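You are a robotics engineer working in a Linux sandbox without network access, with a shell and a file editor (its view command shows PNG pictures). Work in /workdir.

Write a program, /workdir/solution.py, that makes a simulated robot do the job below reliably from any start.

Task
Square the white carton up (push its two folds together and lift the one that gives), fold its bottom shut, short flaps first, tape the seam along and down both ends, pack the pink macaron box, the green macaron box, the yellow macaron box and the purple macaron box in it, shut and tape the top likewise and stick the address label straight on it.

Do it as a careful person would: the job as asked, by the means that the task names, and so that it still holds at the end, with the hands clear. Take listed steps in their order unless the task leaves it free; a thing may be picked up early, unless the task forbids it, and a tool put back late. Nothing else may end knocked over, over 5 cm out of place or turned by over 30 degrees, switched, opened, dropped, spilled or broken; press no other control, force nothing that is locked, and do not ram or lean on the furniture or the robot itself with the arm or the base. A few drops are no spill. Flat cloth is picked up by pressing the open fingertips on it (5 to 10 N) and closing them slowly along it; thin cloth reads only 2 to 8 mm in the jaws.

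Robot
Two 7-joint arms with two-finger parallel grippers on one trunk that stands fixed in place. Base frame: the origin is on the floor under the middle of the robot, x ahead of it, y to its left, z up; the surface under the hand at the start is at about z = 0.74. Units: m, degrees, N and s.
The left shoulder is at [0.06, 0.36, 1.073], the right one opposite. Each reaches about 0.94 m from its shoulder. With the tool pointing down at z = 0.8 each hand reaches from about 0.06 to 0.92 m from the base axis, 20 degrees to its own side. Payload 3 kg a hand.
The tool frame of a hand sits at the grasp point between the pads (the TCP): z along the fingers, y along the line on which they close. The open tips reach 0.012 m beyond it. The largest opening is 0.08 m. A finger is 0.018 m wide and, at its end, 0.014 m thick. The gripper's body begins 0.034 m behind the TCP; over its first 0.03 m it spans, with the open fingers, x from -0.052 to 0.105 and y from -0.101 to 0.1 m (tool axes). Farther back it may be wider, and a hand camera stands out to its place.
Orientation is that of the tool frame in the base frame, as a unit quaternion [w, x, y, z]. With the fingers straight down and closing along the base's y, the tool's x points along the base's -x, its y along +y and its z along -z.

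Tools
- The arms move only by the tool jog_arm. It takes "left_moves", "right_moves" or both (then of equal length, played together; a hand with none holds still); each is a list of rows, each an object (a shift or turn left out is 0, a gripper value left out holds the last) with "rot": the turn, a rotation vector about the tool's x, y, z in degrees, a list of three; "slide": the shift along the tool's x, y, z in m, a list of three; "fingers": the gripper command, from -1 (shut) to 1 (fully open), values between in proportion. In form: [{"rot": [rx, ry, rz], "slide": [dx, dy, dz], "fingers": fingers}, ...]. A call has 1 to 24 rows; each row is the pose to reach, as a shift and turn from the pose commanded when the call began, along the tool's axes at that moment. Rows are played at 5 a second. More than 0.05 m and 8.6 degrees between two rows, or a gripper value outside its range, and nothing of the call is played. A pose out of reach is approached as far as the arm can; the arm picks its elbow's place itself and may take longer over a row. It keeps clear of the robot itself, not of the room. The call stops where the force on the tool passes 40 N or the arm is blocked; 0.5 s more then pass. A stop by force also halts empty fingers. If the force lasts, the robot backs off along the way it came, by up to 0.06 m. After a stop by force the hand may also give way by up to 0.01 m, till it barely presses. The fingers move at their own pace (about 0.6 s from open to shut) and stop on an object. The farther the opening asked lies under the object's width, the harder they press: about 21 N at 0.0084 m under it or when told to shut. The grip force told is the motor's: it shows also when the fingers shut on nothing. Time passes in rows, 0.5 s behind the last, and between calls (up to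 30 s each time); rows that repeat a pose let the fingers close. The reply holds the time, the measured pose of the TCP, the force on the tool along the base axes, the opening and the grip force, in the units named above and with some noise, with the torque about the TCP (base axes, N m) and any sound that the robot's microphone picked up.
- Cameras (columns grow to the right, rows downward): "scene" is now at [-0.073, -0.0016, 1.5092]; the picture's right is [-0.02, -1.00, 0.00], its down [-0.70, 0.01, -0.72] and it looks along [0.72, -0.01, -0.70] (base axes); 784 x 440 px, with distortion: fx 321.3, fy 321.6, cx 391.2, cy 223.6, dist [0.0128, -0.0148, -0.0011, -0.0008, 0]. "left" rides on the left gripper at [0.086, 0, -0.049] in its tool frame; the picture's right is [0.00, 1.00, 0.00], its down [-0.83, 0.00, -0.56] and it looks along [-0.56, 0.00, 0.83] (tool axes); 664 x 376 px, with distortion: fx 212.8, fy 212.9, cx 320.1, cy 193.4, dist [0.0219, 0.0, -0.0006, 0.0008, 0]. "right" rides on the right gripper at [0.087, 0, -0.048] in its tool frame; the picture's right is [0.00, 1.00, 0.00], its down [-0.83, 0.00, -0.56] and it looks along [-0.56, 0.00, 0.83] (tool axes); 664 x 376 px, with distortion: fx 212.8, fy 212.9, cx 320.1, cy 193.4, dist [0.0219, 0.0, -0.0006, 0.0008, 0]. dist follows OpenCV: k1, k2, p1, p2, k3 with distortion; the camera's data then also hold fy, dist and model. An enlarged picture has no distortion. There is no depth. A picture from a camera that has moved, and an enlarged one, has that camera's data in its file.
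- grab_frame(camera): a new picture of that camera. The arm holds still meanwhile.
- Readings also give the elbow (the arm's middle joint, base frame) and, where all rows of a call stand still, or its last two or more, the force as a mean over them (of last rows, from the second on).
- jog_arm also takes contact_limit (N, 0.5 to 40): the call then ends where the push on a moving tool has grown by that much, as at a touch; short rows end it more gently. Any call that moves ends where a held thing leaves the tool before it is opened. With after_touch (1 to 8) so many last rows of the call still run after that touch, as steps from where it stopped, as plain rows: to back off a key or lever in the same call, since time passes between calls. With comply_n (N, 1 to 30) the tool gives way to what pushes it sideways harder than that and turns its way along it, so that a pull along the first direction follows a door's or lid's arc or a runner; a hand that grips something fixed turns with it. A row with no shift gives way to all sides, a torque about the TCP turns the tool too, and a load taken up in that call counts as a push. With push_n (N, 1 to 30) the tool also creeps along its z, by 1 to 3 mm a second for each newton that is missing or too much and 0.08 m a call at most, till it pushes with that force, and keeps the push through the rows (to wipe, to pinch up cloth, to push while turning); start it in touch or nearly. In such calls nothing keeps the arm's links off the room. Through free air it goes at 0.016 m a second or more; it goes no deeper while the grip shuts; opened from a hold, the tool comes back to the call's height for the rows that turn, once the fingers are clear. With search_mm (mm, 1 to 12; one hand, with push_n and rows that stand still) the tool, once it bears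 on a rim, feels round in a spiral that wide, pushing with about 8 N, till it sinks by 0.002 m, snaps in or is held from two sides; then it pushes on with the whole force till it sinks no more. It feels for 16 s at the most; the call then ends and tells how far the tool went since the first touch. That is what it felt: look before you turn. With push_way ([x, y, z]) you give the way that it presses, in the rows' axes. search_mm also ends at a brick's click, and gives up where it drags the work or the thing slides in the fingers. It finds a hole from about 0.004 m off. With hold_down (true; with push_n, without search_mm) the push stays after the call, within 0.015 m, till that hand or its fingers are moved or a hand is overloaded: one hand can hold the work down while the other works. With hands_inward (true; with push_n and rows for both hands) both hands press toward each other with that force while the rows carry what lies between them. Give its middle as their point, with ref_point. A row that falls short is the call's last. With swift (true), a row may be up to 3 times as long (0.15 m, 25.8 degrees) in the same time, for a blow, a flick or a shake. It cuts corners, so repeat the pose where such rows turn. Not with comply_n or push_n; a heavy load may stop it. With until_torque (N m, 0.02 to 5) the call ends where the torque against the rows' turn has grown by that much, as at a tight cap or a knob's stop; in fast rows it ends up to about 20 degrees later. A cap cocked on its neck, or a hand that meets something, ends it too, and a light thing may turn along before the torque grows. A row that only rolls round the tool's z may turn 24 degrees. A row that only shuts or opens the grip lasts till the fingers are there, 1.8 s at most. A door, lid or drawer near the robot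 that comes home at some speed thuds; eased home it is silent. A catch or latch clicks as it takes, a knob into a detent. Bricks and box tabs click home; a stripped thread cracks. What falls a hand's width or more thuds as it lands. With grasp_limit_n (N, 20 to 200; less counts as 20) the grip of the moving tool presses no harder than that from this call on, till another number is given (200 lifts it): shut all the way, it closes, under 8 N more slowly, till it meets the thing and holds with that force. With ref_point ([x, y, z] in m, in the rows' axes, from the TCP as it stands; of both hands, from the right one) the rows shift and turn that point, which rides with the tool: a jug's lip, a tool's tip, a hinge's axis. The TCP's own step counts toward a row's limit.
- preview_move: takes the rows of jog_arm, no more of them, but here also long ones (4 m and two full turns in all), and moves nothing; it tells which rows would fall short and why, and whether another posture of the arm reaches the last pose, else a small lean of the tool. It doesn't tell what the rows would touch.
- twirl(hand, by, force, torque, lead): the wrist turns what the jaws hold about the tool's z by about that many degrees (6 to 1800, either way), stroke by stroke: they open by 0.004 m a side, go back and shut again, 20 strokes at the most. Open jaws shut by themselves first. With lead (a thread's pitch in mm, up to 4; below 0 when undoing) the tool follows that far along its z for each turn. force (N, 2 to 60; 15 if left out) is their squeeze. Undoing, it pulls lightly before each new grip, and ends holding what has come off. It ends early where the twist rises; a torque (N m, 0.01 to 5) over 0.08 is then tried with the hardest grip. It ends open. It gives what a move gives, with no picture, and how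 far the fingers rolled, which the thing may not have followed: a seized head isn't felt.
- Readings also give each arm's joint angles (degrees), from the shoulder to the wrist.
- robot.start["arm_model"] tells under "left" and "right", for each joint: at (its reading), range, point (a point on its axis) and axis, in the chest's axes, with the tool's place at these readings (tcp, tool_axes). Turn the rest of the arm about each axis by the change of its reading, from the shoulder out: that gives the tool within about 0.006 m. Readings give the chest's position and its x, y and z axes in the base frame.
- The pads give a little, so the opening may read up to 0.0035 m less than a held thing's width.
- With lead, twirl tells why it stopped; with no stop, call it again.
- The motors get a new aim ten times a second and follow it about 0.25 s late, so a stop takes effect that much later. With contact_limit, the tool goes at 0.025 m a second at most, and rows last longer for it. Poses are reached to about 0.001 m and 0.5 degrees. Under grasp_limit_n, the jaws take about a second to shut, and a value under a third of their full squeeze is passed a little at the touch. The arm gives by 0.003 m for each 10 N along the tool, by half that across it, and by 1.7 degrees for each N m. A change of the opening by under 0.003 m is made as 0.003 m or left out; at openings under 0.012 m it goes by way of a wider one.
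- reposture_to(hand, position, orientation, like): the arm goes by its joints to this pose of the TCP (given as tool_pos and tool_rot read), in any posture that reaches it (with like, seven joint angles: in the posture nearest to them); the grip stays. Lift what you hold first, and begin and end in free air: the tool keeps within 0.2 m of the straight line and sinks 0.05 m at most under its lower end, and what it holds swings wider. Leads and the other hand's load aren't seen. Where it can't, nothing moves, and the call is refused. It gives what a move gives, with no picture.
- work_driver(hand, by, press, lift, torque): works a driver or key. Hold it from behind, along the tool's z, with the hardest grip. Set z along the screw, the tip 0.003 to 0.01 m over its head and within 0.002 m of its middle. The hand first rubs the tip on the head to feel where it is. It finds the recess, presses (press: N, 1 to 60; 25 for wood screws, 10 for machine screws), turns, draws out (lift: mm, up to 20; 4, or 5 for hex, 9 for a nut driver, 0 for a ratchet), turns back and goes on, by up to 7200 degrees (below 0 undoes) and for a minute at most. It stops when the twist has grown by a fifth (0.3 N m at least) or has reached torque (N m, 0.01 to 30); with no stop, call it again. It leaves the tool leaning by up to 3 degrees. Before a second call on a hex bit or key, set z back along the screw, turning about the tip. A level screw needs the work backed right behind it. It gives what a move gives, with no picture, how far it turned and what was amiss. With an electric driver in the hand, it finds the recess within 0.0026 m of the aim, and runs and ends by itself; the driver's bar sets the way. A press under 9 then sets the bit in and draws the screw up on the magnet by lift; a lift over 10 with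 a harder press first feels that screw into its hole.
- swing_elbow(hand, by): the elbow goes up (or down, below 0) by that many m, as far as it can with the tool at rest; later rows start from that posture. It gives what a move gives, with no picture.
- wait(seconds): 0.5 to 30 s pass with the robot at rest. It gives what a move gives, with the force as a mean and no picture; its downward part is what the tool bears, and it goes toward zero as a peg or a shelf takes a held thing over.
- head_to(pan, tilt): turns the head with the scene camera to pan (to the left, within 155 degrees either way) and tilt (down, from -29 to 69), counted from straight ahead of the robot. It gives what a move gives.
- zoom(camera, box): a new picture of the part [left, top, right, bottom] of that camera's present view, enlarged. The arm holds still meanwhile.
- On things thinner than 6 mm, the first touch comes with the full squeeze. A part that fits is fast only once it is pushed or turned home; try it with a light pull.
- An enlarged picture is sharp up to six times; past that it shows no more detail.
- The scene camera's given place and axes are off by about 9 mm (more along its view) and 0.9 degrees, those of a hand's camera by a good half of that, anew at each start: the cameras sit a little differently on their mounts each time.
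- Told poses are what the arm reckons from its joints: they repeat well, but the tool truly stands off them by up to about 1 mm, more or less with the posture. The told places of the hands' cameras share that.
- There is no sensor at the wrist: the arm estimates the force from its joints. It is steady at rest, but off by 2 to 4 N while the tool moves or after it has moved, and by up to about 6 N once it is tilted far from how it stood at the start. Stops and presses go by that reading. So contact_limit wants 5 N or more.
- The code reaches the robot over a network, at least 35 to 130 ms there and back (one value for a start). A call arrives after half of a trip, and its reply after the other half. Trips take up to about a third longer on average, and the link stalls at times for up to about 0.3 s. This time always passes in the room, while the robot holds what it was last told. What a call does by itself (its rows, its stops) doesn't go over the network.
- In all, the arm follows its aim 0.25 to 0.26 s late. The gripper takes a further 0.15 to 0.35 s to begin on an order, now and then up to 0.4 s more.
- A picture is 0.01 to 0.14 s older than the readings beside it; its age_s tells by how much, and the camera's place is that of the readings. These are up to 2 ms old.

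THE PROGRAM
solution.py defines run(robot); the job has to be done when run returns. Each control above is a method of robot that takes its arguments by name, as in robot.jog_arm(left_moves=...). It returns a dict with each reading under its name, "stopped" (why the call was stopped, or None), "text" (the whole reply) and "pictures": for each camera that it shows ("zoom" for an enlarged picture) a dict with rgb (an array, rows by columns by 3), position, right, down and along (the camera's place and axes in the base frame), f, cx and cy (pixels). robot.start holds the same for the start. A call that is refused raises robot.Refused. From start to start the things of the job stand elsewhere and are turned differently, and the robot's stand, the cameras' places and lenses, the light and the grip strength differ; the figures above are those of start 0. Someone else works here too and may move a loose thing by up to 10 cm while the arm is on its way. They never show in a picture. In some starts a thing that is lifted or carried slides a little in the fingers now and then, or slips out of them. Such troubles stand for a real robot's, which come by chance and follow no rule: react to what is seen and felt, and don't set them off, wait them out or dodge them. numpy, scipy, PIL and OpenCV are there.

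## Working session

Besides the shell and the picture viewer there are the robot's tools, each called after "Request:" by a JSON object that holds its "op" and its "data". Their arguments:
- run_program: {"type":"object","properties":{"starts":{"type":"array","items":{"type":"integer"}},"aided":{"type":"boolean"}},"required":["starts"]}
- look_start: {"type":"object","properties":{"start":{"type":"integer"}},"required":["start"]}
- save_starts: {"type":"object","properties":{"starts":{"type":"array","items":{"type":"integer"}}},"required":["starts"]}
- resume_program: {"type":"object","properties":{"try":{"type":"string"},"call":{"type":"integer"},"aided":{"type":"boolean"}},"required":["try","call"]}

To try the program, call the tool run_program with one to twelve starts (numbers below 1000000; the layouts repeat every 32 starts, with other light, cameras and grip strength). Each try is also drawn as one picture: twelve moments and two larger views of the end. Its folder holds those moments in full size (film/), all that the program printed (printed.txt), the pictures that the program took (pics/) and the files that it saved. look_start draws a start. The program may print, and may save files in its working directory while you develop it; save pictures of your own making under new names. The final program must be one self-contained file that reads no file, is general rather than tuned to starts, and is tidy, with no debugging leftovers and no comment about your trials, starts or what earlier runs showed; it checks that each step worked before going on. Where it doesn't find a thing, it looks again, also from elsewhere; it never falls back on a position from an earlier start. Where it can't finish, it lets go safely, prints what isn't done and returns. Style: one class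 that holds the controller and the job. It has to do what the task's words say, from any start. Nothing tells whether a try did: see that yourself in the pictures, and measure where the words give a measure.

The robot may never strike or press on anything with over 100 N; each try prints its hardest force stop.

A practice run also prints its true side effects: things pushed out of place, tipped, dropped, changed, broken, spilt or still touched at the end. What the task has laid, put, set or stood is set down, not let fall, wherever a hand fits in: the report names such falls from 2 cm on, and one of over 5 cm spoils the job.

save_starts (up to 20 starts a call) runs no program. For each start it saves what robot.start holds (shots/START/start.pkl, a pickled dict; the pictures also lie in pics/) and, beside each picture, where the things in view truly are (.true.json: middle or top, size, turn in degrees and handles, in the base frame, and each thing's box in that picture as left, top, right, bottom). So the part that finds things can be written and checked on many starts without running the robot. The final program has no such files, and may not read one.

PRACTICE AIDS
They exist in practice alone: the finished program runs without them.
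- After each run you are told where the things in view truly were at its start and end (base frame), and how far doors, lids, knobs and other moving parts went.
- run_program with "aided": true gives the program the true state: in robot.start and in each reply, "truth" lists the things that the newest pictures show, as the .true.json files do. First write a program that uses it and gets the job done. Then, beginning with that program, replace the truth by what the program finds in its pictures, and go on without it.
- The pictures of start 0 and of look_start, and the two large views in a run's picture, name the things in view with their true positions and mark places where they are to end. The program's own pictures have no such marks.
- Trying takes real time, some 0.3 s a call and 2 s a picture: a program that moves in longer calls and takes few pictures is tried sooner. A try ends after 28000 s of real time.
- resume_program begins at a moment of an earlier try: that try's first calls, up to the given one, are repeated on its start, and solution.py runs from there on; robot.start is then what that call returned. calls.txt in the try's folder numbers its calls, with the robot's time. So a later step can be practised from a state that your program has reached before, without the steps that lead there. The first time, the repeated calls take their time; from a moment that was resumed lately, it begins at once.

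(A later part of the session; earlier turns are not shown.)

```bash
cd /workdir/dev && sed -n 1,330p job.py
```

```text
    # ------------------------------------------------------------------ squaring the carton up

    @property
    def along(self):
        return heading(self.yaw)

    @property
    def across(self):
        return heading(self.yaw + 90)

    def on_carton(self, along=0.0, across=0.0, level=0.0):
        return self.centre + self.along * along + self.across * across + Z * level

    def feeder(self):
        """Outline points of the feeder, and of the label that stands out over it."""
        centre, yaw = self.things['label']
        return np.vstack([outline(centre + heading(yaw) * 0.026, yaw, (0.06, 0.06)),
                          outline(centre, yaw, (LABEL_LENGTH / 2, LABEL_WIDTH / 2))])

    def clutter(self, but='carton'):
        """Outline points of all that lies on the table, but for one thing."""
        rings = [self.feeder(), *self.snags]
        rings += [outline(*self.things[name], BOX[:2] / 2) for name in self.unpacked if name != but]
        if but != 'carton':
            lying = self.centre is None
            place, half = (self.things['flat'], FLAT_HALF) if lying else ((self.centre, self.yaw), STANDING_HALF)
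            rings += [outline(*place, half * scale) for scale in (1, 0.75, 0.5)]
        if but != 'gun':
            rings += [outline(*part) for part in self.gun_parts()]
        return np.vstack(rings)

    def plan_slide(self):
        """Poses (centre, yaw) that take the flat carton to a place with room for a hand at each fold."""
        start, start_yaw = self.things['flat']
        clutter, best = self.clutter(), None
        for y in np.arange(-0.06, 0.13, 0.01):
            for yaw in (-12, -6, 0, 6, 12):
                goal = vec(max(self.table_edge + 0.06, 0.46), y, 0)
                room = min(rectangle_gap(clutter, goal, yaw, (0.045, FLAT_HALF[1])), 0.045)
                for early_turn, early_shift in ((0.5, 0.5), (1, 0.5), (0, 0.5), (0.5, 0), (0.5, 1), (1, 1), (0, 0)):
                    middle = vec((start[0] + goal[0]) / 2, between(start[1], y, early_shift), 0)
                    middle_yaw = between(start_yaw, yaw, early_turn)
                    way = np.array([[*start, start_yaw], [*middle, middle_yaw], [*goal, yaw]])
                    poses = [between(a, b, part) for a, b in zip(way, way[1:]) for part in (0.25, 0.5, 0.75, 1)]
                    gap = min(0.02, *(rectangle_gap(clutter, pose[:3], pose[3], FLAT_HALF) for pose in poses))
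                    merit = gap + room - 0.05 * abs(y - 0.03) - 0.0003 * abs(yaw)
                    if best is None or merit > best[0] + 1e-6:
                        best = merit, [(pose[:3], pose[3]) for pose in poses]
        return best[1]

    def slide_flat_carton(self):
        """Draws the flat carton into the clear under the fingertips of both hands."""
        def fingertips(centre, yaw, lift):
            return [(centre + heading(yaw + 90) * SIDE[hand] * 0.108 + Z * (TABLE + level + lift),
                     leaning(heading(yaw + 90) * SIDE[hand], 0), 0.025) for hand, level in zip(HANDS, (0.020, 0.0225))]

        for attempt in range(4):
            way = self.plan_slide()
            centre, yaw = self.things['flat']
            if np.linalg.norm(way[-1][0] - centre) < 0.015 and abs(way[-1][1] - yaw) < 8:
                return
            self.move_both([fingertips(centre, yaw, 0.2), fingertips(centre, yaw, 0.08)])
            if self.has_moved('flat', HANDS, CAMERAS):
                continue
            press = -0.0005 * attempt
            self.move_both([fingertips(centre, yaw, 0.015)], speed=0.1)
            self.move_both([fingertips(centre, yaw, press)], speed=0.04)
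            self.move_both([fingertips(*pose, press) for pose in way], speed=0.08, spin=20)
            self.move_both([fingertips(*way[-1], 0.06)])
            self.park()
            self.things['flat'] = way[-1]
            self.find_thing('flat')
            if np.linalg.norm(way[-1][0] - self.things['flat'][0]) < 0.015:
                return
        self.require(False, 'the flat carton would not slide into the clear')

    @staticmethod
    def at_folds(left_fold, right_fold, leans=(0, 0), pitch=0):
        """Poses that lay the sides of the parted fingers against the carton's two folds."""
        diagonal = unit((left_fold - right_fold) * [1, 1, 0])
        poses = []
        for hand, fold, lean in zip(HANDS, (left_fold, right_fold), leans):
            axes = turn(diagonal, pitch) @ leaning(diagonal * SIDE[hand], lean)
            poses.append((fold - axes @ vec(-FINGER, 0, 0.007), axes, 0.025))
        return poses

    def holding_folds(self, middle, diagonal, corner, pitch):
        """Poses that hold the carton by its folds with its walls opened to the given corner angle."""
        span = np.sqrt(LENGTH ** 2 + WIDTH ** 2 + 2 * LENGTH * WIDTH * cos(corner)) + 0.004
        steepest = np.degrees(np.arctan2(LENGTH * sin(corner), WIDTH + LENGTH * cos(corner)))
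        lean = max(np.interp(corner, [60, 90], [12, 25]), 0.29 * pitch)
        half = diagonal * span / 2
        return self.at_folds(middle + half, middle - half, (max(lean, steepest - 42), lean), pitch)

    def open_and_stand(self):
        """Pushes the folds together, lifts the left one, bends the creases and stands the carton bottom up."""
        centre, yaw = self.things['flat']
        diagonal, half = heading(yaw + 90), FLAT_HALF[1]
        middle = centre - heading(yaw) * 0.022 + Z * (TABLE + 0.007)

        def beside(gap, lift=0.0):
            return self.at_folds(*(middle + diagonal * side * (half + gap) + Z * lift for side in (1, -1)))

        self.move_both([beside(0.012, 0.2), beside(0.012, 0.08)])
        if self.has_moved('flat', HANDS, CAMERAS):
            return False
        self.move_both([beside(0.012, 0.02)], speed=0.1)
        self.move_both([beside(0.012)], speed=0.05)
        pivot = middle - diagonal * (half - 0.009) - Z * 0.002
        self.move_both([self.at_folds(middle + diagonal * (half - 0.009), pivot)], speed=0.02, may_stop=True)
        self.move_both([self.at_folds(pivot + (diagonal * cos(angle) + Z * sin(angle)) * (2 * half - 0.018), pivot)
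                        for angle in (1, 2, 3, 4, 6, 8, 10, 13, 16)], speed=0.04, may_stop=True)
        raised = middle * [1, 1, 0] + Z * (TABLE + 0.22)
        self.move_both([self.holding_folds(raised, diagonal, corner, 0) for corner in (45, 60, 75, 90)], speed=0.08)
        place = vec(min(self.table_edge + 0.11, 0.575), centre[1], raised[2])
        self.move_both([self.holding_folds(between(raised, place, part), heading(yaw * (1 - part) + 90), 90, 90 * part)
                        for part in np.arange(1, 7) / 6], speed=0.08, spin=25)
        self.move_both([self.holding_folds(place, Y, corner, 90) for corner in (100, 110, 118, 124)],
                       speed=0.04, hold=4)
        standing = place * [1, 1, 0] + Z * (TABLE + 0.16)
        self.move_both([self.holding_folds(place, Y, 114, 90), self.holding_folds(place, Y, 105, 90),
                        self.holding_folds(standing, Y, 105, 90)], speed=0.05)
        self.move_both([self.holding_folds(standing, Y, corner, 90) for corner in (90, 75, 55)], speed=0.05)
        self.move_both([self.holding_folds(standing + Z * 0.16, Y, 45, 90),
                        self.holding_folds(standing + Z * 0.24, Y, 20, 25)])
        self.centre, self.yaw = place * [1, 1, 0], 56
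        return True

    def free_depth(self, rim):
        """How far back there is room at the height of the carton's rim, since what stands behind leans away."""
        return self.table_back + 0.5 * (rim - RIM_UPRIGHT)

    @property
    def work_yaw(self):
        """The seam runs askew, so that the right wrist can follow it from end to end; more so on a distant table."""
        return np.interp(self.table_edge, [0.5, 0.55], [-12, -22])

    def work_place(self, rim):
        """Where both arms reach all of the carton, with room behind it for the gun and beside it for the gun's hand."""
        x = max(self.table_edge + 0.085, np.clip(self.free_depth(rim) - 0.345, 0.485, 0.55))
        place = vec(x, np.interp(x, [0.5, 0.57, 0.59, 0.63], [0.04, 0, 0, -0.04]), 0)
        position, axes, _ = self.over_handle(0)
        room = rectangle_gap(position + HAND_CORNERS @ axes.T, place, self.work_yaw, (1, SIDE_HINGE))
        return place + Y * max(0, 0.022 - room)

    def square_up(self):
        self.survey()
        for name in BOXES:
            self.make_handy(name, self.packing_place())
        for _ in range(3):
            self.slide_flat_carton()
            self.measure_depth()
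            stood = self.open_and_stand()
            self.park()
            if stood and self.find_carton(0, 0):
                return
            self.centre = None
            self.find_thing('flat')
        self.require(False, 'the carton did not open and stand')

    # ------------------------------------------------------------------ flaps

    def at_flap(self, hand, kind, angle, inward, lean, reach=0.06, lift=0.0):
        """A pose with both fingertips on a flap, to push it inward or outward.

        The angle is 0 for an upright flap and 90 for a shut one. The right hand works the right long flap
        and the far short one; there its camera is turned away from what stands behind the carton.
        """
        outward = (self.across if kind == 'long' else -self.along) * SIDE[hand]
        hinge = self.centre + (outward * SIDE_HINGE + Z * self.rim if kind == 'long'
                               else outward * END_HINGE + Z * (self.rim - CARD))
        side = 1 if inward else -1
        to_edge, normal = Z * cos(angle) - outward * sin(angle), side * (outward * cos(angle) + Z * sin(angle))
        axes = leaning(outward, lean)
        if side * (angle + lean) >= 0:
            position = hinge + to_edge * reach + normal * (0.002 + FINGER * abs(axes[:, 0] @ normal)) - axes[:, 2] * TIP
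        else:
            position = hinge + to_edge * FLAP + normal * 0.002 - axes @ vec(-side * FINGER, 0, TIP - FLAP + reach)
        if kind == 'short' and hand == RIGHT:
            axes = axes @ turn(Z, 180)
        return position + Z * lift, axes, 0.07

    def at_flaps(self, *arguments, **options):
        return [self.at_flap(hand, *arguments, **options) for hand in HANDS]

    def circling(self, *bearings):
        """Waypoints over the flaps, from the short ones (bearing 0) round to the long ones (90)."""
        pairs = []
        for bearing in bearings:
            outward, middle = heading(self.yaw + 180 - bearing), self.on_carton(level=self.rim + 0.125)
            pairs.append([(middle + outward * 0.16, leaning(outward, 0), 0.07),
                          (middle - outward * 0.16, leaning(heading(self.yaw + 180 + bearing), 0), 0.07)])
        return pairs

    def reach_inside(self, kind):
        self.move_both([self.at_flaps(kind, 10, False, 20, lift=0.06)])
        self.move_both([self.at_flaps(kind, 10, False, 20), self.at_flaps(kind, -20, False, 12)], speed=0.1)

    def spread(self, kind, angle, seconds=0):
        """Bends a pair of flaps outward from within, so that they stay out of the way."""
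        def pushing(step, lift=0.0):
            return self.at_flaps(kind, step, False, 12 + step / 5, lift=lift)

        self.move_both([*map(pushing, np.linspace(-35, angle, 5))], speed=0.09, hold=seconds)
        self.move_both([*map(pushing, np.linspace(angle + 15, -35, 3)), pushing(-35, 0.07)], speed=0.14)

    def carry(self, place, *grip):
        """Slides the carton to a place between two hands that bear on its long flaps."""
        start, start_yaw, way = self.centre, self.yaw, []
        for part in np.arange(1, 7) / 6:
            self.centre, self.yaw = between(start, place, part), between(start_yaw, self.work_yaw, part)
            way.append(self.at_flaps('long', *grip))
        self.move_both(way, speed=0.08, spin=25)

    def carry_from_within(self, place):
        def above(hand, bearing):
            outward = heading(bearing) * SIDE[hand]
            return self.hovering(hand, (middle + outward * 0.16, leaning(outward, 0), 0.07))

        middle, bearings = self.on_carton(level=self.rim + 0.135), np.linspace(90, self.yaw + 90, 4)[1:]
        self.move_both([[above(hand, bearing) for hand in HANDS] for bearing in bearings])
        self.reach_inside('long')
        self.carry(place, -20, False, 12)

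    def crease_short_flaps(self, start):
        """Folds both short flaps as far past shut as the contents allow, since they spring back.

        The near hand leans away from the other arm.
        """
        def pushing(angle, lift=0.0):
            leans = np.clip(angle / 2 + 15, 5, 23), np.clip(angle / 4, -6, 23)
            reach = np.interp(angle, [60, 110], [0.055, 0.048])
            return [self.at_flap(hand, 'short', angle, True, lean, reach, lift) for hand, lean in zip(HANDS, leans)]

        self.move_both(self.circling(90, 60, 30) + [pushing(start, 0.07)])
        self.move_both([pushing(start)], speed=0.15)
        self.move_both([*map(pushing, np.linspace(start, 85, 11)[1:])], speed=0.08)
        fully = self.move_both([*map(pushing, (95, 105, 115, 125))], speed=0.08, contact_limit=14, may_stop=True)
        self.call('wait', seconds=8 if fully else 30)
        self.move_both([self.at_flaps('short', 90, True, 23, 0.055, lift) for lift in (0, 0.1)], speed=0.14)
        self.move_both(self.circling(10, 35, 60, 90))

    def shut_long_flap(self, hand):
        def pushing(angle):
            reach = np.interp(angle, [0, 50, 90], [0.075, 0.048, 0.042])
            return self.at_flap(hand, 'long', angle, True, 10 + 0.28 * max(angle, 0), reach)

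        self.move_one(hand, *map(pushing, (-30, -15, 0)), speed=0.1)
        self.move_one(hand, *map(pushing, np.arange(7.5, 91, 7.5)), speed=0.07)
        self.move_one(hand, self.shifted(hand, -Z * 0.0025))

    def shut_long_flaps(self):
        """The left hand keeps both short flaps down while the first long flap comes over them."""
        self.move_both([self.at_flaps('long', -70, True, 10, lift=0.08)])
        self.move_both([self.at_flaps('long', -70, True, 10)], speed=0.15)
        self.move_both([self.at_flaps('long', angle, True, 10) for angle in (-55, -45, -30, -15, 2)],
                       speed=0.1, hold=0.6)
        self.carry(self.work_place(self.rim), 2, True, 10)
        self.move_both([self.at_flaps('long', angle, True, 10) for angle in (-15, -30, -40)], speed=0.12)
        self.park()
        self.require(self.find_carton(73, -13), 'the short flaps did not stay down')
        outside = {hand: [self.at_flap(hand, 'long', -40, True, 10, lift=lift) for lift in (0.07, 0)] for hand in HANDS}
        over, above, down = [(self.on_carton(0, 0.05, self.rim + level), leaning(self.across, 0), 0.08)
                             for level in (0.117, 0.057, 0.0045)]
        self.move([over, above], outside[RIGHT])
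        self.move_one(LEFT, down, speed=0.05)
        self.shut_long_flap(RIGHT)
        self.move_one(LEFT, over, *outside[LEFT])
        self.shut_long_flap(LEFT)
        self.call('wait', seconds=6)
        self.move_both([self.at_flaps('long', 70, True, 30, 0.045), self.at_flaps('long', 45, True, 25, 0.05),
                        self.at_flaps('long', 45, True, 20, 0.05, lift=0.05)], speed=0.12)
        self.park()
        self.require(self.find_carton(89, 52), 'the long flaps do not lie over the short ones')

    def fold_bottom(self):
        self.carry_from_within(self.work_place(self.rim))
        self.spread('long', -80)
        self.crease_short_flaps(-20)
        self.shut_long_flaps()

    def fold_top(self):
        self.crease_short_flaps(-75)
        self.shut_long_flaps()

    # ------------------------------------------------------------------ tape

    @staticmethod
    def gun_grasp():
        """Where the hand takes the gun, in the gun's own frame: on its handle by the roll, where it pries least."""
        return vec(-0.0345, HANDLE_MIDDLE[1], 0.004), leaning(-X, -14)

    def over_handle(self, lift):
        (centre, yaw), (point, tool) = self.things['gun'], self.gun_grasp()
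        return centre + turn(Z, yaw) @ point + Z * (GUN_LEVEL + lift), turn(Z, yaw) @ tool, 0.06

    def take_gun(self):
        for _ in range(5):
            self.move_one(RIGHT, self.over_handle(0.3), self.over_handle(0.11))
            if self.has_moved('gun', [RIGHT]):
                continue
            self.move_one(RIGHT, self.over_handle(0.045))
            if (self.move_one(RIGHT, self.over_handle(0), speed=0.06, may_stop=True)
                    and self.take_hold(RIGHT, 'gun', self.gun_grasp(), 200)):
                return
            self.set_fingers(RIGHT, 0.06, hold=0.4)
            self.park(RIGHT)
            self.find_thing('gun')
        self.require(False, 'the tape gun could not be gripped')

    def lift_gun(self):
        """Tips the gun up on its toe before it leaves the table, since lying flat it would swing down in the grip."""
        def tipped(part, lift):
            axes = level @ turn(Y, 10 * min(part, 1)) @ turn(X, 28 * part)
            return self.holding(centre + (level - axes) @ GUN_TOE + Z * lift, axes)

        centre, level = self.held['home']
        self.held['home'] = self.gun_home = self.gun_home or (centre, level)
        self.move_one(RIGHT, *(tipped(part, 0.005 * part) for part in (0.25, 0.5, 0.75, 1)), speed=0.03, spin=15)
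        self.move_one(RIGHT, self.hovering(RIGHT, tipped(1.6, 0), 0.17), speed=0.1, gently=True)

    def roller_at(self, along, height, tilt, across=0.0):
        """The right hand's pose with the gun's roller at a place over the seam; at tilt 0 its nose points down."""
        gun_axes = turn(self.across, tilt) @ np.column_stack([-Z, self.along, -self.across])
        roller = self.on_carton(along, self.lane + across, self.rim + CARD / 2 + height)
        return self.holding(roller - gun_axes @ GUN_ROLLER, gun_axes)

    def hold_seam(self):
        """The left hand presses both long flaps shut, a finger on each, near the end where the tape will finish."""
```

```bash
cd /workdir/dev && sed -n 330,700p job.py
```

```text
        """The left hand presses both long flaps shut, a finger on each, near the end where the tape will finish."""
        axes, top = turn(self.across, -20) @ leaning(-self.along, 0), self.rim + CARD / 2
        self.move_one(LEFT, (self.on_carton(-0.09, 0.1, top + 0.16), leaning(self.across - self.along, 0), 0.05),
                      (self.on_carton(-0.08, 0, top + 0.12), axes), (self.on_carton(-0.075, 0, top + 0.067), axes))
        self.move_one(LEFT, (self.on_carton(-0.075, 0, top + 0.011), axes), speed=0.05)

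    def hold_beside_seam(self):
        axes, top = leaning(self.across, 40), self.rim + CARD / 2
        self.move_one(LEFT, self.shifted(LEFT, Z * 0.05),
                      (self.on_carton(-0.1, 0.15, top + 0.12), leaning(self.across - self.along, 0), 0.07),
                      (self.on_carton(0, 0.16, top + 0.09), axes), (self.on_carton(0, 0.06, top + 0.03), axes))
        self.move_one(LEFT, (self.on_carton(0, 0.06, top + 0.0095), axes), speed=0.03)

    def roll_tape(self, *way, speed=0.035):
        """Runs the roller along (along, height, tilt) places; tells whether tape was heard to come off the roll."""
        self.sounds = []
        self.move_one(RIGHT, *(self.roller_at(*place) for place in way), speed=speed, spin=20)
        return self.heard('rip')

    def feel_for_carton(self, place, way, force):
        """Steps the roller on from a free place till it presses or begins to pry the grip; tells where, if it does."""
        place, outward, snug, felt = vec(*place), -(self.along * way[0] + Z * way[1]), self.opening(RIGHT), []
        self.roll_tape(place)
        for _ in range(20):
            place[:2] += 0.0015 * vec(*way)
            self.roll_tape(place, speed=0.02)
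            felt.append(self.force(RIGHT) @ outward)
            if felt[-1] - np.median(felt[:3]) > force or self.opening(RIGHT) > snug + 0.0004:
                return place
        return None

    def tape_stretch(self, clear, run, way, force):
        """Brings the roller from a clear place on to the carton and rolls it on by a run; tells where it ended.

        Tape only takes close to the seam, so where none is heard the gun goes back and tries a little to each side.
        """
        clear, run, inward, lane = vec(*clear), vec(*run), vec(*way, 0), self.lane
        for aside, harder in ((0, 0), (0, 0.002), (-0.008, 0.002), (0.008, 0.002), (-0.016, 0.003), (0.016, 0.003),
                              (0, 0.004), (-0.024, 0.004), (0.024, 0.004)):
            self.lane = lane + aside
            self.allow_for_slip()
            start = self.feel_for_carton(clear, way, force)
            if start is None:
                self.roll_tape(clear)
                clear, run = clear + 0.25 * run, 0.75 * run
                continue
            start += inward * harder
            if self.roll_tape(start, start + run, speed=0.025):
                return start + run
            self.roll_tape(clear + run)
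        self.require(False, 'the tape does not take')

    def tape_wall(self, side, start, finish, tilt):
        clear = side * (END_HINGE + CARD / 2 + ROLLER_RADIUS + 0.01)
        return self.tape_stretch((clear, start, tilt), (0, finish - start, 0), (-side, 0), 5.5)

    def tape_top(self, place, goal):
        """Rolls on along the seam to (along, tilt) in stretches that each have to draw tape; tells where it ended."""
        count = int(np.ceil((place[0] - goal[0]) / 0.055))
        run = vec(goal[0] - place[0], 0.0003 * count, goal[1] - place[2]) / count
        for _ in range(count):
            if self.roll_tape(place + run):
                place = place + run
                continue
            self.roll_tape(place + run + (0, 0.008, 0))
            back = vec(min(0.025, END_HINGE - 0.006 - place[0]), 0, 0)
            place = self.tape_stretch(place + back + (0, 0.009, 0), run - back, (0, -1), 8)
        return place

    def round_corner(self, side, angles, tilts):
        """Carries the roller round an end of the seam, clear of it; angle 0 is on the wall and 90 on top."""
        end, radius = END_HINGE + CARD / 2, ROLLER_RADIUS + 0.007
        self.roll_tape(*[(side * (end + radius * cos(angle)), radius * sin(angle) - 0.002 * cos(angle), tilt)
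                         for angle, tilt in zip(np.linspace(*angles, 5), np.linspace(*tilts, 5))])

    def lay_strip(self):
        """Lays one strip up the far end, along the seam and down the near end, and cuts it there.

        The gun points as straight at the walls as there is room for: a side load on its nose pries the grip open.
        """
        end, near_tilt = END_HINGE + CARD / 2, -86
        far_tilt = min(np.interp(self.free_depth(self.rim) - self.centre[0], [0.3, 0.337], [45, 60]),
                       np.interp(np.linalg.norm((self.centre - self.shoulder(RIGHT))[:2]), [0.615, 0.67], [60, 45]))
        self.move_one(RIGHT, self.roller_at(end + 0.027, 0.01, far_tilt), self.roller_at(end + 0.023, -TAIL, far_tilt),
                      speed=0.08, spin=30)
        self.tape_wall(1, -TAIL, -0.004, far_tilt)
        self.round_corner(1, (0, 90), (far_tilt, 5))
        place = self.tape_stretch((end - 0.006, ROLLER_RADIUS + 0.007, 3), (-0.04, 0, -4), (0, -1), 8)
        place = self.tape_top(place, (0.03, -5))
        self.hold_beside_seam()
        self.tape_top(place, (0.003 - end, -18))
        self.round_corner(-1, (90, 0), (-20, near_tilt))
        self.cut_tape(self.tape_wall(-1, -0.008, -TAIL, near_tilt)[0])
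        self.move_one(RIGHT, self.roller_at(-end - 0.04, -TAIL, -40), self.roller_at(-end - 0.05, 0.04, -20), speed=0.1)

    def cut_tape(self, wall):
        """Rocks the gun forward, with its roller on the near wall, till the blade has gone through the tape."""
        for attempt in range(3):
            if attempt:
                touch = self.feel_for_carton((wall - 0.008, -TAIL, -52), (1, 0), 1.5 + attempt)
                self.require(touch is not None, 'the roller does not meet the carton')
                wall = touch[0] + 0.002
            for tilt in (-55, -47, -43, -40, -37, -34):
                self.roll_tape((wall - 0.002, -TAIL, tilt))
                if self.heard('snap'):
                    return
        self.require(False, 'the tape was not cut')

    def use_gun(self, particular):
        """Takes the gun to the seam and back. A particular try lays no tape if the gun sits badly in the grip."""
        self.lift_gun()
        in_reach = np.interp(self.centre[0], [0.585, 0.635], [END_HINGE, 0.03])
        self.move_one(RIGHT, self.roller_at(in_reach, 0.07, 10, -0.15), speed=0.125, spin=38, gently=True)
        self.take_posture(RIGHT, self.aim[RIGHT], TAPING_JOINTS)
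        self.move_one(RIGHT, self.roller_at(END_HINGE + 0.027, 0.05, 10), speed=0.125, gently=True)
        if self.allow_for_slip() or not particular:
            self.lay_strip()
        self.move_one(RIGHT, self.roller_at(0, 0.08, 0, -0.12))
        self.put_down(*self.gun_home, 0.25)

    def tape_seam(self):
        """Tapes the seam shut. If the gun slips out on the way, it is taken up again and the strip begun anew."""
        self.gun_home = None
        for attempt in range(6):
            self.lane = 0.0
            self.hold_seam()
            self.take_gun()
            self.unless_dropped(self.use_gun, attempt < 3)
            self.park()
            self.retrieve_gun()
            shut = self.find_carton(90, 90)
            if shut and self.seam_is_taped():
                return self.tidy_gun()
            self.require(shut or self.find_carton(89, 52) or self.find_carton(90, 70), 'the flaps have come open')
        self.require(False, 'the tape does not hold the seam')

    # ------------------------------------------------------------------ getting the gun back to its place

    def gun_axes(self):
        return self.fallen.get('gun', (0, np.eye(3)))[1] @ turn(Z, self.things['gun'][1])

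    def on_gun(self, point):
        """The place on the table under a point of the gun."""
        return (self.things['gun'][0] + self.gun_axes() @ point) * [1, 1, 0]

    def gun_parts(self):
        return [(self.on_gun(middle), self.things['gun'][1], half) for middle, half in GUN_PLAN]

    def gun_is_on_edge(self):
        return abs(self.gun_axes()[2, 2]) < 0.5

    def gun_is_home(self, distance, degrees):
        home, level = self.gun_home
        return (np.linalg.norm((self.things['gun'][0] - home)[:2]) < distance
                and np.linalg.norm(turn_between(level, self.gun_axes())) < degrees)

    def gun_hindrance(self, pose):
        """What hinders the right hand over the gun, with the carton and what stands behind it counted in."""
        body = pose[0] + np.vstack([HAND_CORNERS * part for part in (0.3, 0.65, 1)]) @ pose[1].T
        room = min(rectangle_gap(body, self.centre, self.yaw, STANDING_HALF),
                   rectangle_gap(body, X * (self.table_back + 0.12), 0, (0.1, 0.25)))
        return max(self.hindrance(RIGHT, pose, self.clutter(but='gun')), 0.012 - room)

    def camera_bearing(self, degrees):
        """A bearing for the right hand's camera over the gun, within the one turn that the wrist allows."""
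        middle = azimuth(self.gun_home[0] - self.shoulder(RIGHT)) - 135
        return middle + np.clip(wrap(degrees - middle), -144, 144)

    def half_turned(self, bearing):
        """The parked right hand, turned half-way to a bearing of its camera."""
        return self.park_pose(RIGHT)[0], leaning(heading((bearing - 90) / 2), 0)

    def leave_gun(self, bearing):
        above = self.hovering(RIGHT, self.shifted(RIGHT, 0), TABLE + 0.33 - self.aim[RIGHT][0][2])
        self.move_one(RIGHT, self.shifted(RIGHT, Z * 0.03), above, self.half_turned(bearing), may_stop=True)
        self.park(RIGHT)

    def tail_grip(self, shift=0):
        """What hinders a grip on the gun's tail, its pose, and the bearings between which to turn the hanging gun."""
        upright, yaw, grips = self.gun_axes()[2, 2] > 0, self.things['gun'][1], []
        tail = self.on_gun(GUN_TAIL) + shift + Z * (GUN_LEVEL if upright else GUN_LEVEL - 0.006)
        passage = rectangle_gap(np.linspace(tail, self.gun_home[0], 6), self.centre, self.yaw, STANDING_HALF)
        for side in (0, 180):
            wanted = vec(yaw, azimuth(self.gun_home[1][:, 0]) + (0 if upright else 180)) + side
            bearings, pose = self.camera_bearing(wanted), (tail, leaning(heading(wanted[0]), 0), 0.042)
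            missed = np.abs(wrap(bearings - wanted))
            hindrance = max(self.gun_hindrance(pose), 0.001 * missed[0], 0.05 - passage)
            grips.append((1000 * hindrance + 0.1 * missed[1] - side / 360, hindrance, pose, bearings))
        return min(grips, key=lambda grip: grip[0])[1:]

    def right_gun(self):
        """Takes the gun lightly by its tail, so that it swivels in the grip, to lay it down the right way."""
        def above(lift):
            return self.hovering(RIGHT, self.tail_grip()[1], lift)

        first, last = self.tail_grip()[2]
        self.move_one(RIGHT, self.half_turned(first), above(0.3), above(0.11))
        if self.sight('gun', [RIGHT], 0.45) and abs(self.tail_grip()[2][0] - first) < 20:
            self.move_one(RIGHT, above(0.11), above(0), contact_limit=12, may_stop=True)
            if self.take_hold(RIGHT, 'gun', (GUN_TAIL, leaning(-X, 0)), 20):
                first = last if self.unless_dropped(self.swing_gun, first, last) else (first + last) / 2
        self.set_fingers(RIGHT, 0.042, hold=0.4)
        self.leave_gun(first)

    def swing_gun(self, first, last):
        """Lifts the gun till it hangs, turns it round, stands it on its nose and lowers its tail."""
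        def risen(angle, lift):
            toe = home + turn(Z, yaw) @ (GUN_TAIL + X * lever) + Z * TABLE
            tail = toe + turn(Z, yaw) @ turn(Y, angle) @ vec(-lever, 0, GUN_LEVEL - TABLE)
            axes = turn(heading(yaw + 90), -0.47 * angle) @ leaning(heading(last), 0)
            return self.hovering(RIGHT, (tail, axes, None), lift)

        home, lever = self.gun_home[0] * [1, 1, 0], GUN_TOE[0] - GUN_TAIL[0]
        yaw = wrap(last - azimuth(self.gun_home[1][:, 0]), 180) + azimuth(self.gun_home[1][:, 0])
        hanging = self.hovering(RIGHT, self.shifted(RIGHT, 0), lever + 0.07)
        pivot = home - Y * 0.04 + Z * hanging[0][2]
        self.move_one(RIGHT, hanging, speed=0.08, gently=True)
        self.move_one(RIGHT, *(self.hovering(RIGHT, (pivot, leaning(heading(bearing), 0), None))
                               for bearing in np.linspace(first, last, 4)), risen(75, 0.07), speed=0.1, spin=30)
        self.move_one(RIGHT, risen(75, -0.015), contact_limit=6, may_stop=True)
        self.move_one(RIGHT, *(risen(angle, 0.002) for angle in range(60, -1, -15)), speed=0.07)
        self.release(0.042, 0.06)
        self.things['gun'] = home, yaw

    def on_roll(self, shift, bearing, lean):
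        """The right hand's pose with its fingertips on the gun's roll, in line with the handle."""
        axes, spot = leaning(heading(bearing), lean), self.on_gun(vec(GUN_ROLL[0], HANDLE_MIDDLE[1], 0))
        return spot + shift + Z * (GUN_LEVEL + 0.025) - axes[:, 2] * TIP, axes, 0.012

    def plan_gun_draw(self):
        """The free slide that takes the gun nearest to its place, and the hand's bearing and lean for it.

        A gun that stands on edge has to be drawn sideways, and one that lies wrongly to where its tail can be gripped.
        """
        clutter, parts, (centre, yaw) = self.clutter(but='gun'), self.gun_parts(), self.things['gun']
        way_home = self.gun_home[0] * [1, 1, 0] - centre
        stance = min([(-90, 0), (-135, 0), (-180, 0), (-45, 0), (-225, 0), (0, 0), (-180, 25)],
                     key=lambda stance: sum(self.gun_hindrance(self.on_roll(way_home * part, *stance))
                                            for part in (0, 0.5, 1)))

        def drawback(shift):
            gaps = vec(*(rectangle_gap(clutter, middle + shift * part, yaw, half)
                         for middle, _, half in parts for part in np.arange(1, 6) / 5))
            cost = (np.maximum(0.005 - gaps, 0).sum() + 2 * self.gun_hindrance(self.on_roll(shift, *stance))
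                    + max(0, self.table_edge + 0.08 - (parts[0][0] + shift)[0]) + max(0, 0.025 - np.linalg.norm(shift))
                    + 0.1 * np.linalg.norm(shift - way_home))
            if self.gun_is_on_edge():
                return cost + max(0, 0.09 - abs(shift @ heading(yaw + 90)))
            return cost if self.gun_is_home(np.inf, 35) else cost + self.tail_grip(0.9 * shift)[0]

        return min(way_home + grid(0.12, 0.12, 0.02), key=drawback), stance

    def draw_gun(self):
        """Slides the gun under the fingertips. If it stood on edge or leant on something, that lays it flat."""
        shift, stance = self.plan_gun_draw()
        goal, above = self.things['gun'][0] + shift, (*self.on_roll(0, *stance)[:2], 0.08)
        self.move_one(RIGHT, self.half_turned(stance[0]), *(self.hovering(RIGHT, above, lift) for lift in (0.3, 0.13)))
        self.sight('gun', [RIGHT, 'scene'], 0.3)
        self.move_one(RIGHT, self.on_roll(Z * 0.085, *stance), speed=0.1, hold=0.4, may_stop=True)
        if not self.move_one(RIGHT, self.on_roll(-Z * 0.012, *stance), contact_limit=7, may_stop=True):
            self.move_one(RIGHT, self.shifted(RIGHT, -Z * 0.002), self.shifted(RIGHT, shift - Z * 0.002),
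                          speed=0.04, may_stop=True)
            self.things['gun'] = goal, self.things['gun'][1]
        self.leave_gun(stance[0])

    def retrieve_gun(self):
        """Sees to it that the gun lies right side up near its place, with room for the hand that takes it."""
        self.fallen['gun'] = 0, np.eye(3)
        for _ in range(9):
            self.find_thing('gun', 0.3)
            handy = self.gun_is_home(0.05, 35) and not self.gun_hindrance(self.over_handle(0))
            if handy or self.gun_is_home(0.022, 13):
                del self.fallen['gun']
                return
            if not self.gun_is_on_edge() and not self.gun_is_home(np.inf, 35) and self.tail_grip()[0] < 0.003:
                self.right_gun()
            else:
                self.draw_gun()
        self.require(False, 'the tape gun lies where it cannot be taken up')

    def tidy_gun(self):
        """Sees to it that the gun lies just where it was taken from."""
        for _ in range(4):
            if self.gun_is_home(0.022, 13):
                return
            self.take_gun()
            self.unless_dropped(lambda: (self.lift_gun(), self.put_down(*self.gun_home, 0.12)))
            self.park(RIGHT)
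            self.retrieve_gun()
        self.require(False, 'the tape gun is not back in its place')

    # ------------------------------------------------------------------ packing

    def turn_upright(self):
        """Squeezes the long walls between both hands and rolls the carton over on to its taped bottom."""
        def squeezing(level, roll, lean, gap=-0.004):
            poses = []
            for hand in HANDS:
                outward, camera = self.across * SIDE[hand], turn(self.across, roll) @ -Z
                axes = tool_axes(-outward * cos(lean) - camera * sin(lean), camera)
                reach = SIDE_HINGE + CARD / 2 + gap + FINGER * abs(sin(lean))
                poses.append((self.centre + Z * level + outward * reach - axes[:, 2] * TIP, axes, 0.08))
            return poses

        start, carried, finish = RIM_BOTTOM_UP - 0.0865, TABLE + 0.21, TABLE + 0.0875
        self.move_both([squeezing(TABLE + 0.33, 0, -60, 0.1), squeezing(TABLE + 0.26, 0, -38, 0.03),
                        squeezing(start, 0, -38, 0.015)])
        self.move_both([squeezing(start, 0, -38)], speed=0.04)
        rolling = [squeezing(carried, roll, lean) for roll, lean in ((0, -20), (45, -5), (90, 0), (135, 5), (180, 20))]
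        self.move_both([*rolling, squeezing(finish + 0.015, 180, 25)], speed=0.1)
        self.move_both([squeezing(finish - 0.001, 180, 25)], speed=0.03)
        self.rim = RIM_UPRIGHT
        self.move_both([squeezing(finish, 180, 25, 0.02), squeezing(TABLE + 0.26, 180, 25, 0.05),
                        squeezing(TABLE + 0.3, 90, 0, 0.1)])
        self.park()
        self.require(self.find_carton(0, 0), 'the carton does not stand on its bottom')

    def find_open_carton(self):
        self.require(self.find_carton(-56, -46), 'the carton does not stand with its top spread open')

    def shift_open_carton(self, place):
        """Slides the open carton between fingers that bear on the rims of its long walls from within."""
        def within(lift, angle=4):
            return self.at_flaps('long', angle, False, 10, 0.066, lift - FLAP)

        if np.linalg.norm(place - self.centre) > 0.025:
            self.move_both([within(0.13)])
            self.move_both([within(0), within(0, 0)], speed=0.08)
            self.carry(place, 0, False, 10, 0.066, -FLAP)
            self.move_both([within(0), within(0.13)], speed=0.12)
            self.park()
            self.find_open_carton()

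    def spread_top(self):
        self.carry_from_within(self.packing_place())
        self.spread('long', -88, 3)
        self.move_both(self.circling(90, 60, 30, 10))
        self.reach_inside('short')
        self.spread('short', -100, 4)
        self.move_both(self.circling(10, 35, 60, 90))
        self.park()
        self.find_open_carton()

    @staticmethod
    def box_grasp(depth):
        """Where the hand takes a box, in the box's own frame: near its top, leaning so that the camera rides high."""
        return vec(-0.008, 0, BOX[2] / 2 - depth), leaning(X, -14)

    def shoulder(self, hand):
        return vec(*self.readings['chest position']) + vec(0.06, 0.36 * SIDE[hand], 0)

    def overreach(self, hand, pose):
        """By how much a pose lies beyond what the arm reaches in comfort."""
        return np.linalg.norm(pose[0] - pose[1][:, 2] * 0.21 - self.shoulder(hand)) - 0.79

    def overhang(self, pose):
        """By how much a hand would stand out over the end of the table, towards the wall."""
        return self.table_side - (pose[0] + HAND_CORNERS @ pose[1].T)[:, 1].min()

    def hovering(self, hand, pose, lift=0.0):
        """A pose above another, kept off the wall and drawn in towards the shoulder as far as the arm needs."""
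        position, axes, opening = pose
        position = position + Z * lift + Y * max(0, self.overhang(pose))
        back = unit((self.shoulder(hand) - position) * [1, 1, 0])
        return position + back * max(0, self.overreach(hand, (position, axes)) + 0.01), axes, opening

    def hindrance(self, hand, pose, clutter):
        """By how much a grip lies out of reach or too near the wall, or leaves the fingers short of room."""
        room = rectangle_gap(clutter, pose[0], azimuth(pose[1][:, 1]), (pose[2] / 2 + 0.018, 0.012))
        among_things = pose[0][2] < TABLE + BOX[2] + TIP
        return max(0, self.overreach(hand, pose), self.overhang(pose), (0.004 - room) * among_things)
```

```bash
cd /workdir/dev && sed -n 700,1001p job.py
```

```text
        return max(0, self.overreach(hand, pose), self.overhang(pose), (0.004 - room) * among_things)

    def box_grip(self, name, centre, yaw, depth=0.002, rolls=(0, -7, 7), like=None):
        """The hand and pose that suit a box at a place on the table best, and what hinders them.

        A roll adds reach, or lifts the hand over the feeder.
        With like, the grip is to be the same hand's, turned the same way.
        """
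        hand = like[0] if like else LEFT if centre[1] > 0.04 else RIGHT
        (point, tool), outward = self.box_grasp(depth), azimuth(centre - self.shoulder(hand)) * SIDE[hand]
        by_feeder = rectangle_gap(self.feeder(), centre, yaw, (0.06, 0.1)) < 0.01
        clutter, grips = self.clutter(but=name), []
        height, tilt = self.fallen.get(name, (0, np.eye(3)))
        for bearing, roll in product(wrap(yaw * SIDE[hand] - 90, 180) + vec(90, -90, 270), rolls):
            box_axes = tilt @ turn(Z, bearing * SIDE[hand]) @ turn(X, roll)
            too_low = by_feeder and roll * ((self.feeder().mean(axis=0) - centre) @ box_axes[:, 1]) <= 0
            unsuited = box_axes[:, 0] @ like[1][1][:, 0] < 0 if like else not -5 < bearing - outward < 215
            for opening in (0.066, 0.059) if abs(roll) < 10 else (0.08,):
                pose = centre + Z * (TABLE + BOX[2] / 2 + height) + box_axes @ point, box_axes @ tool, opening
                hindrance = self.hindrance(hand, pose, clutter) + unsuited
                cost = 1000 * hindrance + 10 * too_low + 0.2 * abs(roll) + 0.01 * abs(bearing - 110) - opening
                grips.append((cost, pose, hindrance))
        return hand, *min(grips, key=lambda grip: grip[0])[1:]

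    def room_to_grip(self, centre, yaw, place, breadth=0.09):
        """The gap between a hand on a box and the spread flaps of a carton at the given place."""
        body = outline(centre, yaw, (breadth, 0.1))
        return min(rectangle_gap(body, place, self.work_yaw, half) for half in ((0.115, 0.15), (0.19, 0.08)))

    def packing_place(self, leftward=0.0):
        """Where the open carton stands clear of everything and leaves the most room to pick the boxes up."""
        def merit(place):
            rooms = [min(0.03, self.room_to_grip(*self.things[name], place)) for name in self.unpacked]
            footing = rectangle_gap(self.clutter(), place, self.work_yaw, STANDING_HALF)
            return sum(rooms) + 4 * min(footing, 0.025) - 0.05 * np.linalg.norm(place - middle)

        middle = self.work_place(RIM_UPRIGHT)
        return max((vec(middle[0], y, 0) for y in np.arange(middle[1] + leftward, -0.101, -0.01)), key=merit)

    def take_box(self, name, depth=0.002, rolls=(0, -7, 7)):
        """Grips a box and lifts it off the table; tells whether that worked."""
        hand, pose, _ = self.box_grip(name, *self.things[name], depth, rolls)
        sideways = (self.park_pose(hand)[1] + pose[1])[:, 0] + Y * SIDE[hand] * 0.3
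        self.move_one(hand, self.hovering(hand, (pose[0], tool_axes(pose[1][:, 2], sideways), pose[2]), 0.27),
                      self.hovering(hand, pose, 0.2), self.hovering(hand, pose, 0.1))
        if not self.has_moved(name, [hand]):
            pose = self.box_grip(name, *self.things[name], depth, rolls, like=(hand, pose))[1]
            self.move_one(hand, (pose[0] + Z * 0.05, *pose[1:]), may_stop=True)
            self.move_one(hand, pose, contact_limit=10, may_stop=True)
            if self.aim[hand][0][2] > pose[0][2] + 0.006:
                self.snags = [pose[0] + pose[1][:, 1] * side * (pose[2] / 2 + 0.012) for side in (-1, 1)]
            elif self.take_hold(hand, name, self.box_grasp(depth), 25):
                self.snags = []
                self.move_one(hand, self.shifted(hand, Z * 0.03), speed=0.1, may_stop=True)
                if self.still_holds():
                    return True
            self.set_fingers(hand, pose[2])
        self.park(hand)
        return False

    def carry_box(self, name, deliver, *grip):
        """Takes a box and delivers it; tells whether it was gripped and stayed in the fingers."""
        if not self.take_box(name, *grip):
            return False
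        hand = self.held['hand']
        self.fallen.pop(name, None)
        delivered = self.unless_dropped(deliver, hand)
        self.park(hand)
        return delivered

    def is_handy(self, name, centre, yaw, place):
        return self.box_grip(name, centre, yaw)[2] < 0.003 and self.room_to_grip(centre, yaw, place) > 0

    def plan_draw(self, name, hand):
        """The short, free slide that lets a box be gripped: off the wall, a neighbour or the flaps, or into reach."""
        (centre, yaw), clutter = self.things[name], self.clutter(but=name)
        outward = azimuth(centre - self.shoulder(hand))

        def drawback(shift):
            gap = min(rectangle_gap(clutter, centre + shift * part, yaw, BOX[:2] / 2) for part in (0.25, 0.5, 0.75, 1))
            hindrance = self.box_grip(name, centre + shift - unit(shift) * 0.012, yaw, rolls=[0])[2]
            if self.centre is not None:
                hindrance += max(0, 0.015 - self.room_to_grip(centre + shift, yaw, self.centre))
                hindrance += max(0, -self.room_to_grip(centre, azimuth(shift), self.centre, 0.02))
            return hindrance + max(0, -gap, self.table_edge + 0.07 - (centre + shift)[0]) + 0.05 * np.linalg.norm(shift)

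        return min((heading(outward + bearing * SIDE[hand]) * distance
                    for bearing, distance in product(range(0, 271, 15), (0.025, 0.04, 0.06, 0.09, 0.12))), key=drawback)

    def draw_box(self, name, hand):
        """Slides a box under the fingertips, which come in from the free side."""
        shift = self.plan_draw(name, hand)
        forward, height = unit(shift), self.fallen.get(name, [0])[0]

        def fingertips(lift, drawn=0):
            axes, top = leaning(forward, 20), self.things[name][0] + Z * (TABLE + BOX[2] + height + FINGER * sin(20))
            return self.hovering(hand, (top + shift * drawn - forward * 0.008 - axes[:, 2] * TIP, axes, 0.012), lift)

        bearings = np.linspace(90, wrap(azimuth(forward) * SIDE[hand] - 135) + 135, 4)[1:3]
        turning = [(self.park_pose(hand)[0], leaning(heading(bearing * SIDE[hand]), 0)) for bearing in bearings]
        self.move_one(hand, *turning, fingertips(0.2, 1), fingertips(0.06, 1))
        self.move_one(hand, fingertips(0.012, 1), fingertips(0.012), speed=0.1)
        self.move_one(hand, fingertips(-0.002), speed=0.03)
        self.move_one(hand, fingertips(-0.002, 1), speed=0.04)
        self.move_one(hand, fingertips(0.05, 1), fingertips(0.2, 1), *turning[::-1])
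        self.park(hand)

    def bring_box_near(self, name, place):
        """Moves a box that lies too far off, or in the way of the flaps, to a free spot."""
        centre, yaw = self.things[name]
        side = SIDE[self.box_grip(name, centre, yaw)[0]]
        clutter = self.clutter(but=name)
        spots = [vec(x, y * side, 0)
                 for x in np.arange(self.table_edge + 0.09, 0.8, 0.02) for y in np.arange(0.24, 0.5, 0.02)]
        spots = [spot for spot in spots
                 if self.is_handy(name, spot - Y * 0.01, yaw, place) and self.room_to_grip(spot, yaw, place) > 0.02]
        self.require(spots, f'there is no free spot for the {name} box')
        spot = max(spots, key=lambda spot: min(0.045, rectangle_gap(clutter, spot, yaw, BOX[:2] / 2))
                   - 0.02 * np.linalg.norm(spot - centre))

        def deliver(hand):
            self.move_one(hand, self.hovering(hand, self.shifted(hand, 0), 0.07), speed=0.12)
            self.put_down(spot + Z * (TABLE + BOX[2] / 2), self.held['home'][1], 0.1)

        if self.carry_box(name, deliver, *REACHING_GRIP):
            self.things[name] = spot, yaw

    def make_handy(self, name, place):
        """Sees to it that a box lies where a hand can take it to a carton at the given place."""
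        for _ in range(6):
            if self.is_handy(name, *self.things[name], place):
                return
            hand, pose, hindrance = self.box_grip(name, *self.things[name], *REACHING_GRIP)
            clear_of_flaps = self.centre is None or self.room_to_grip(*self.things[name], self.centre) > 0
            only_in_the_way = self.room_to_grip(*self.things[name], place) <= 0
            only_far = self.overreach(hand, self.box_grip(name, *self.things[name])[1]) > 0.003
            if hindrance < 0.003 and clear_of_flaps and (only_in_the_way or only_far):
                self.bring_box_near(name, place)
            else:
                self.draw_box(name, hand)
            if self.centre is not None:
                self.find_open_carton()
            self.find_thing(name)
        self.require(False, f'the {name} box lies where it cannot be gripped')

    def lower_into_carton(self, hand, slot, roll):
        """Sets the held box across the carton, and nudges its neighbour up on the way.

        The hand rolls so that its body dips inside and clears the end wall.
        """
        def inside(lift, short=0.0):
            outward = self.along * np.sign(slot)
            rolled = turn(np.cross(outward, Z), roll)
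            low_edge = self.on_carton(slot, 0, TABLE + 2 * CARD + 0.004 + lift) - outward * (BOX[1] / 2 + short)
            middle = low_edge + rolled @ (outward * BOX[1] + Z * BOX[2]) / 2
            return self.holding(middle, rolled @ turn(Z, self.yaw + 90 * SIDE[hand]))

        self.move_one(hand, self.hovering(hand, self.shifted(hand, 0), inside(0.21)[0][2] - self.aim[hand][0][2]))
        for attempt, short in enumerate((0.014, 0.024, 0.006)):
            if attempt:
                self.move_one(hand, inside(0.21, short), (self.park_pose(hand)[0], self.aim[hand][1]))
                self.find_open_carton()
            self.move_one(hand, inside(0.21, short))
            self.allow_for_slip()
            self.move_one(hand, inside(0.15, short), speed=0.12)
            self.move_one(hand, inside(0.02, short), inside(0.02), inside(0), contact_limit=8, may_stop=True)
            self.require(self.still_holds(), 'a box slipped out of the fingers')
            if self.aim[hand][0][2] < inside(0.014)[0][2]:
                break
        self.require(self.aim[hand][0][2] < inside(0.055)[0][2], 'a box does not go into the carton')
        self.release(BOX[1] + 0.009, 0.025)

    def free_from_flaps(self, name):
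        """Takes the carton aside for as long as it takes to move a box that has come to lie by its flaps."""
        place = self.centre
        self.shift_open_carton(self.packing_place(leftward=0.12))
        self.find_thing(name)
        self.make_handy(name, place)
        self.shift_open_carton(place)

    def pack_box(self, name, slot, roll):
        for _ in range(6):
            if self.room_to_grip(*self.things[name], self.centre) <= 0:
                self.free_from_flaps(name)
            self.make_handy(name, self.centre)
            self.carry_box(name, lambda hand: self.lower_into_carton(hand, slot, roll))
            self.find_open_carton()
            if self.box_is_inside(name):
                return self.unpacked.remove(name)
            self.find_thing(name)
        self.require(False, f'the {name} box is not in the carton')

    def pack(self):
        self.spread_top()
        for name, (slot, roll) in zip(BOXES, ((0.088, 25), (-0.088, 25), (0.04, 19), (-0.04, 16))):
            self.pack_box(name, slot, roll)

    # ------------------------------------------------------------------ label

    @staticmethod
    def pinching(hinge, forward, slope, opening=None):
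        """The left hand's pose with a corner of the pads on the label's near third, which slopes up from its hinge."""
        to_hinge, left = forward * cos(slope) - Z * sin(slope), np.cross(Z, forward)
        axes = tool_axes(to_hinge * cos(50) - left * sin(50), -left * cos(50) - to_hinge * sin(50))
        return hinge - to_hinge * 0.037, axes, opening

    def take_label(self):
        """Pinches the end of the label that stands out over the feeder and peels it off."""
        for _ in range(4):
            centre, yaw = self.things['label']
            forward = heading(yaw)
            hinge = centre - forward * LABEL_LENGTH / 6 + Z * (LABEL_LEVEL - 0.001)
            self.move_one(LEFT, (hinge - forward * 0.1 + Z * 0.25, leaning(-forward, 0), 0.05),
                          self.pinching(hinge - forward * 0.06 + Z * 0.15, forward, 45))
            if self.has_moved('label', [LEFT], ['scene', RIGHT]):
                continue
            self.move_one(LEFT, self.pinching(hinge - forward * 0.04, forward, 32), speed=0.12)
            self.move_one(LEFT, self.pinching(hinge, forward, 32), speed=0.05)
            self.set_fingers(LEFT, 0, hold=0.6, grasp_limit_n=200)
            self.move_one(LEFT, self.pinching(hinge - forward * 0.07 + Z * 0.1, forward, 40), speed=0.04)
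            self.move_one(LEFT, self.shifted(LEFT, Z * 0.06))
            if not self.sight('label', ['scene', RIGHT], 0.6):
                return
            self.set_fingers(LEFT, 0.05)
        self.require(False, 'the label did not come off the feeder')

    def pressing(self, along, across, lift):
        """The right hand's pose with its shut fingertips on the carton's top."""
        axes = leaning(-self.across, 35)
        tips = self.on_carton(along, across, self.rim + CARD / 2 + FINGER * sin(35) + lift)
        return tips - axes[:, 2] * TIP, axes, 0.0

    def stick_label(self):
        """Lays the label far end first on the left half of the top, and presses it down from there."""
        third, top, lane = LABEL_LENGTH / 3, self.rim + CARD / 2, LABEL_WIDTH / 2 - 0.003
        self.take_label()
        shown = self.on_carton(0, 0.12, top + 0.13)
        self.move_one(LEFT, self.pinching(shown - self.along * 0.015 + Z * 0.005, self.along, 15))
        views = self.views_of(shown, (0.1, 0.1), ['scene', RIGHT], shown[2] + 0.03)
        twist = self.find_stripe(views, shown - Z * 0.004, 30)
        self.require(twist is not None, 'the label is not in the fingers')
        far_end, forward = self.on_carton(LABEL_LENGTH / 2, lane, top), heading(self.yaw - twist)

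        def laying(rise, slope, lift=0.0):
            hinge = far_end + 2 * third * (Z * sin(rise) - self.along * cos(rise)) + Z * lift
            return self.pinching(hinge, forward, slope)

        self.move_one(LEFT, laying(50, 40, 0.03))
        self.move_one(LEFT, laying(50, 40, -0.001), speed=0.04)
        self.move_one(LEFT, laying(35, 45), laying(20, 55), laying(10, 62), laying(3, 66), speed=0.04, spin=15)
        self.move_one(RIGHT, self.pressing(third, -0.08, 0.1), self.pressing(third, lane - 0.015, 0.015))
        self.move_one(RIGHT, self.pressing(third, lane - 0.015, -0.003), speed=0.03)
        self.set_fingers(LEFT, 0.02, hold=0.4)
        self.move_one(LEFT, self.shifted(LEFT, Z * 0.015 - self.along * 0.045), speed=0.025)
        self.move_one(LEFT, self.shifted(LEFT, Z * 0.1 + self.across * 0.1))
        self.park(LEFT)
        for along in (0, -third):
            self.move_one(RIGHT, self.shifted(RIGHT, Z * 0.025), self.pressing(along, lane, 0.022), speed=0.1)
            self.move_one(RIGHT, self.pressing(along, lane, -0.003), speed=0.04, hold=0.4)
        self.move_one(RIGHT, self.shifted(RIGHT, Z * 0.03), speed=0.05)
        self.park()
        self.require(self.find_carton(90, 90), 'the parcel is not to be seen')
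        twist = self.find_stripe(self.carton_views, self.on_carton(0, lane, top), 0)
        self.require(twist is not None and abs(twist) < 8, 'the label does not lie straight on the carton')

    # ------------------------------------------------------------------ the whole job

    def let_go(self):
        """Leaves off safely: what is held goes back to its place and the hands go clear."""
        try:
            if self.still_holds():
                hand = self.held['hand']
                home = self.held['home']
                self.move_one(hand, self.shifted(hand, Z * 0.12 - X * 0.02), speed=0.05, may_stop=True)
                aside = self.park_pose(hand)[0] + X * 0.05 + Z * 0.04, self.aim[hand][1]
                self.move_one(hand, aside, speed=0.1, may_stop=True)
                if self.still_holds():
                    self.unless_dropped(self.put_down, *home, 0.25)
            self.park()
        except Exception as trouble:
            print('The hands could not go clear:', trouble)

    def steps(self):
        return [('square the carton up', self.square_up), ('fold its bottom shut', self.fold_bottom),
                ('tape the bottom', self.tape_seam), ('turn the carton upright', self.turn_upright),
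                ('pack the boxes', self.pack), ('fold the top shut', self.fold_top),
                ('tape the top', self.tape_seam), ('stick the label on', self.stick_label)]

    def run(self):
        steps = self.steps()
        for index, (_, step) in enumerate(steps):
            try:
                step()
            except Exception as trouble:
                self.let_go()
                print(f'Stopped because {trouble}. Not done:', '; '.join(name for name, _ in steps[index:]))
                return
        print('The carton is packed, taped and labelled.')


def run(robot):
    Packer(robot).run()
```

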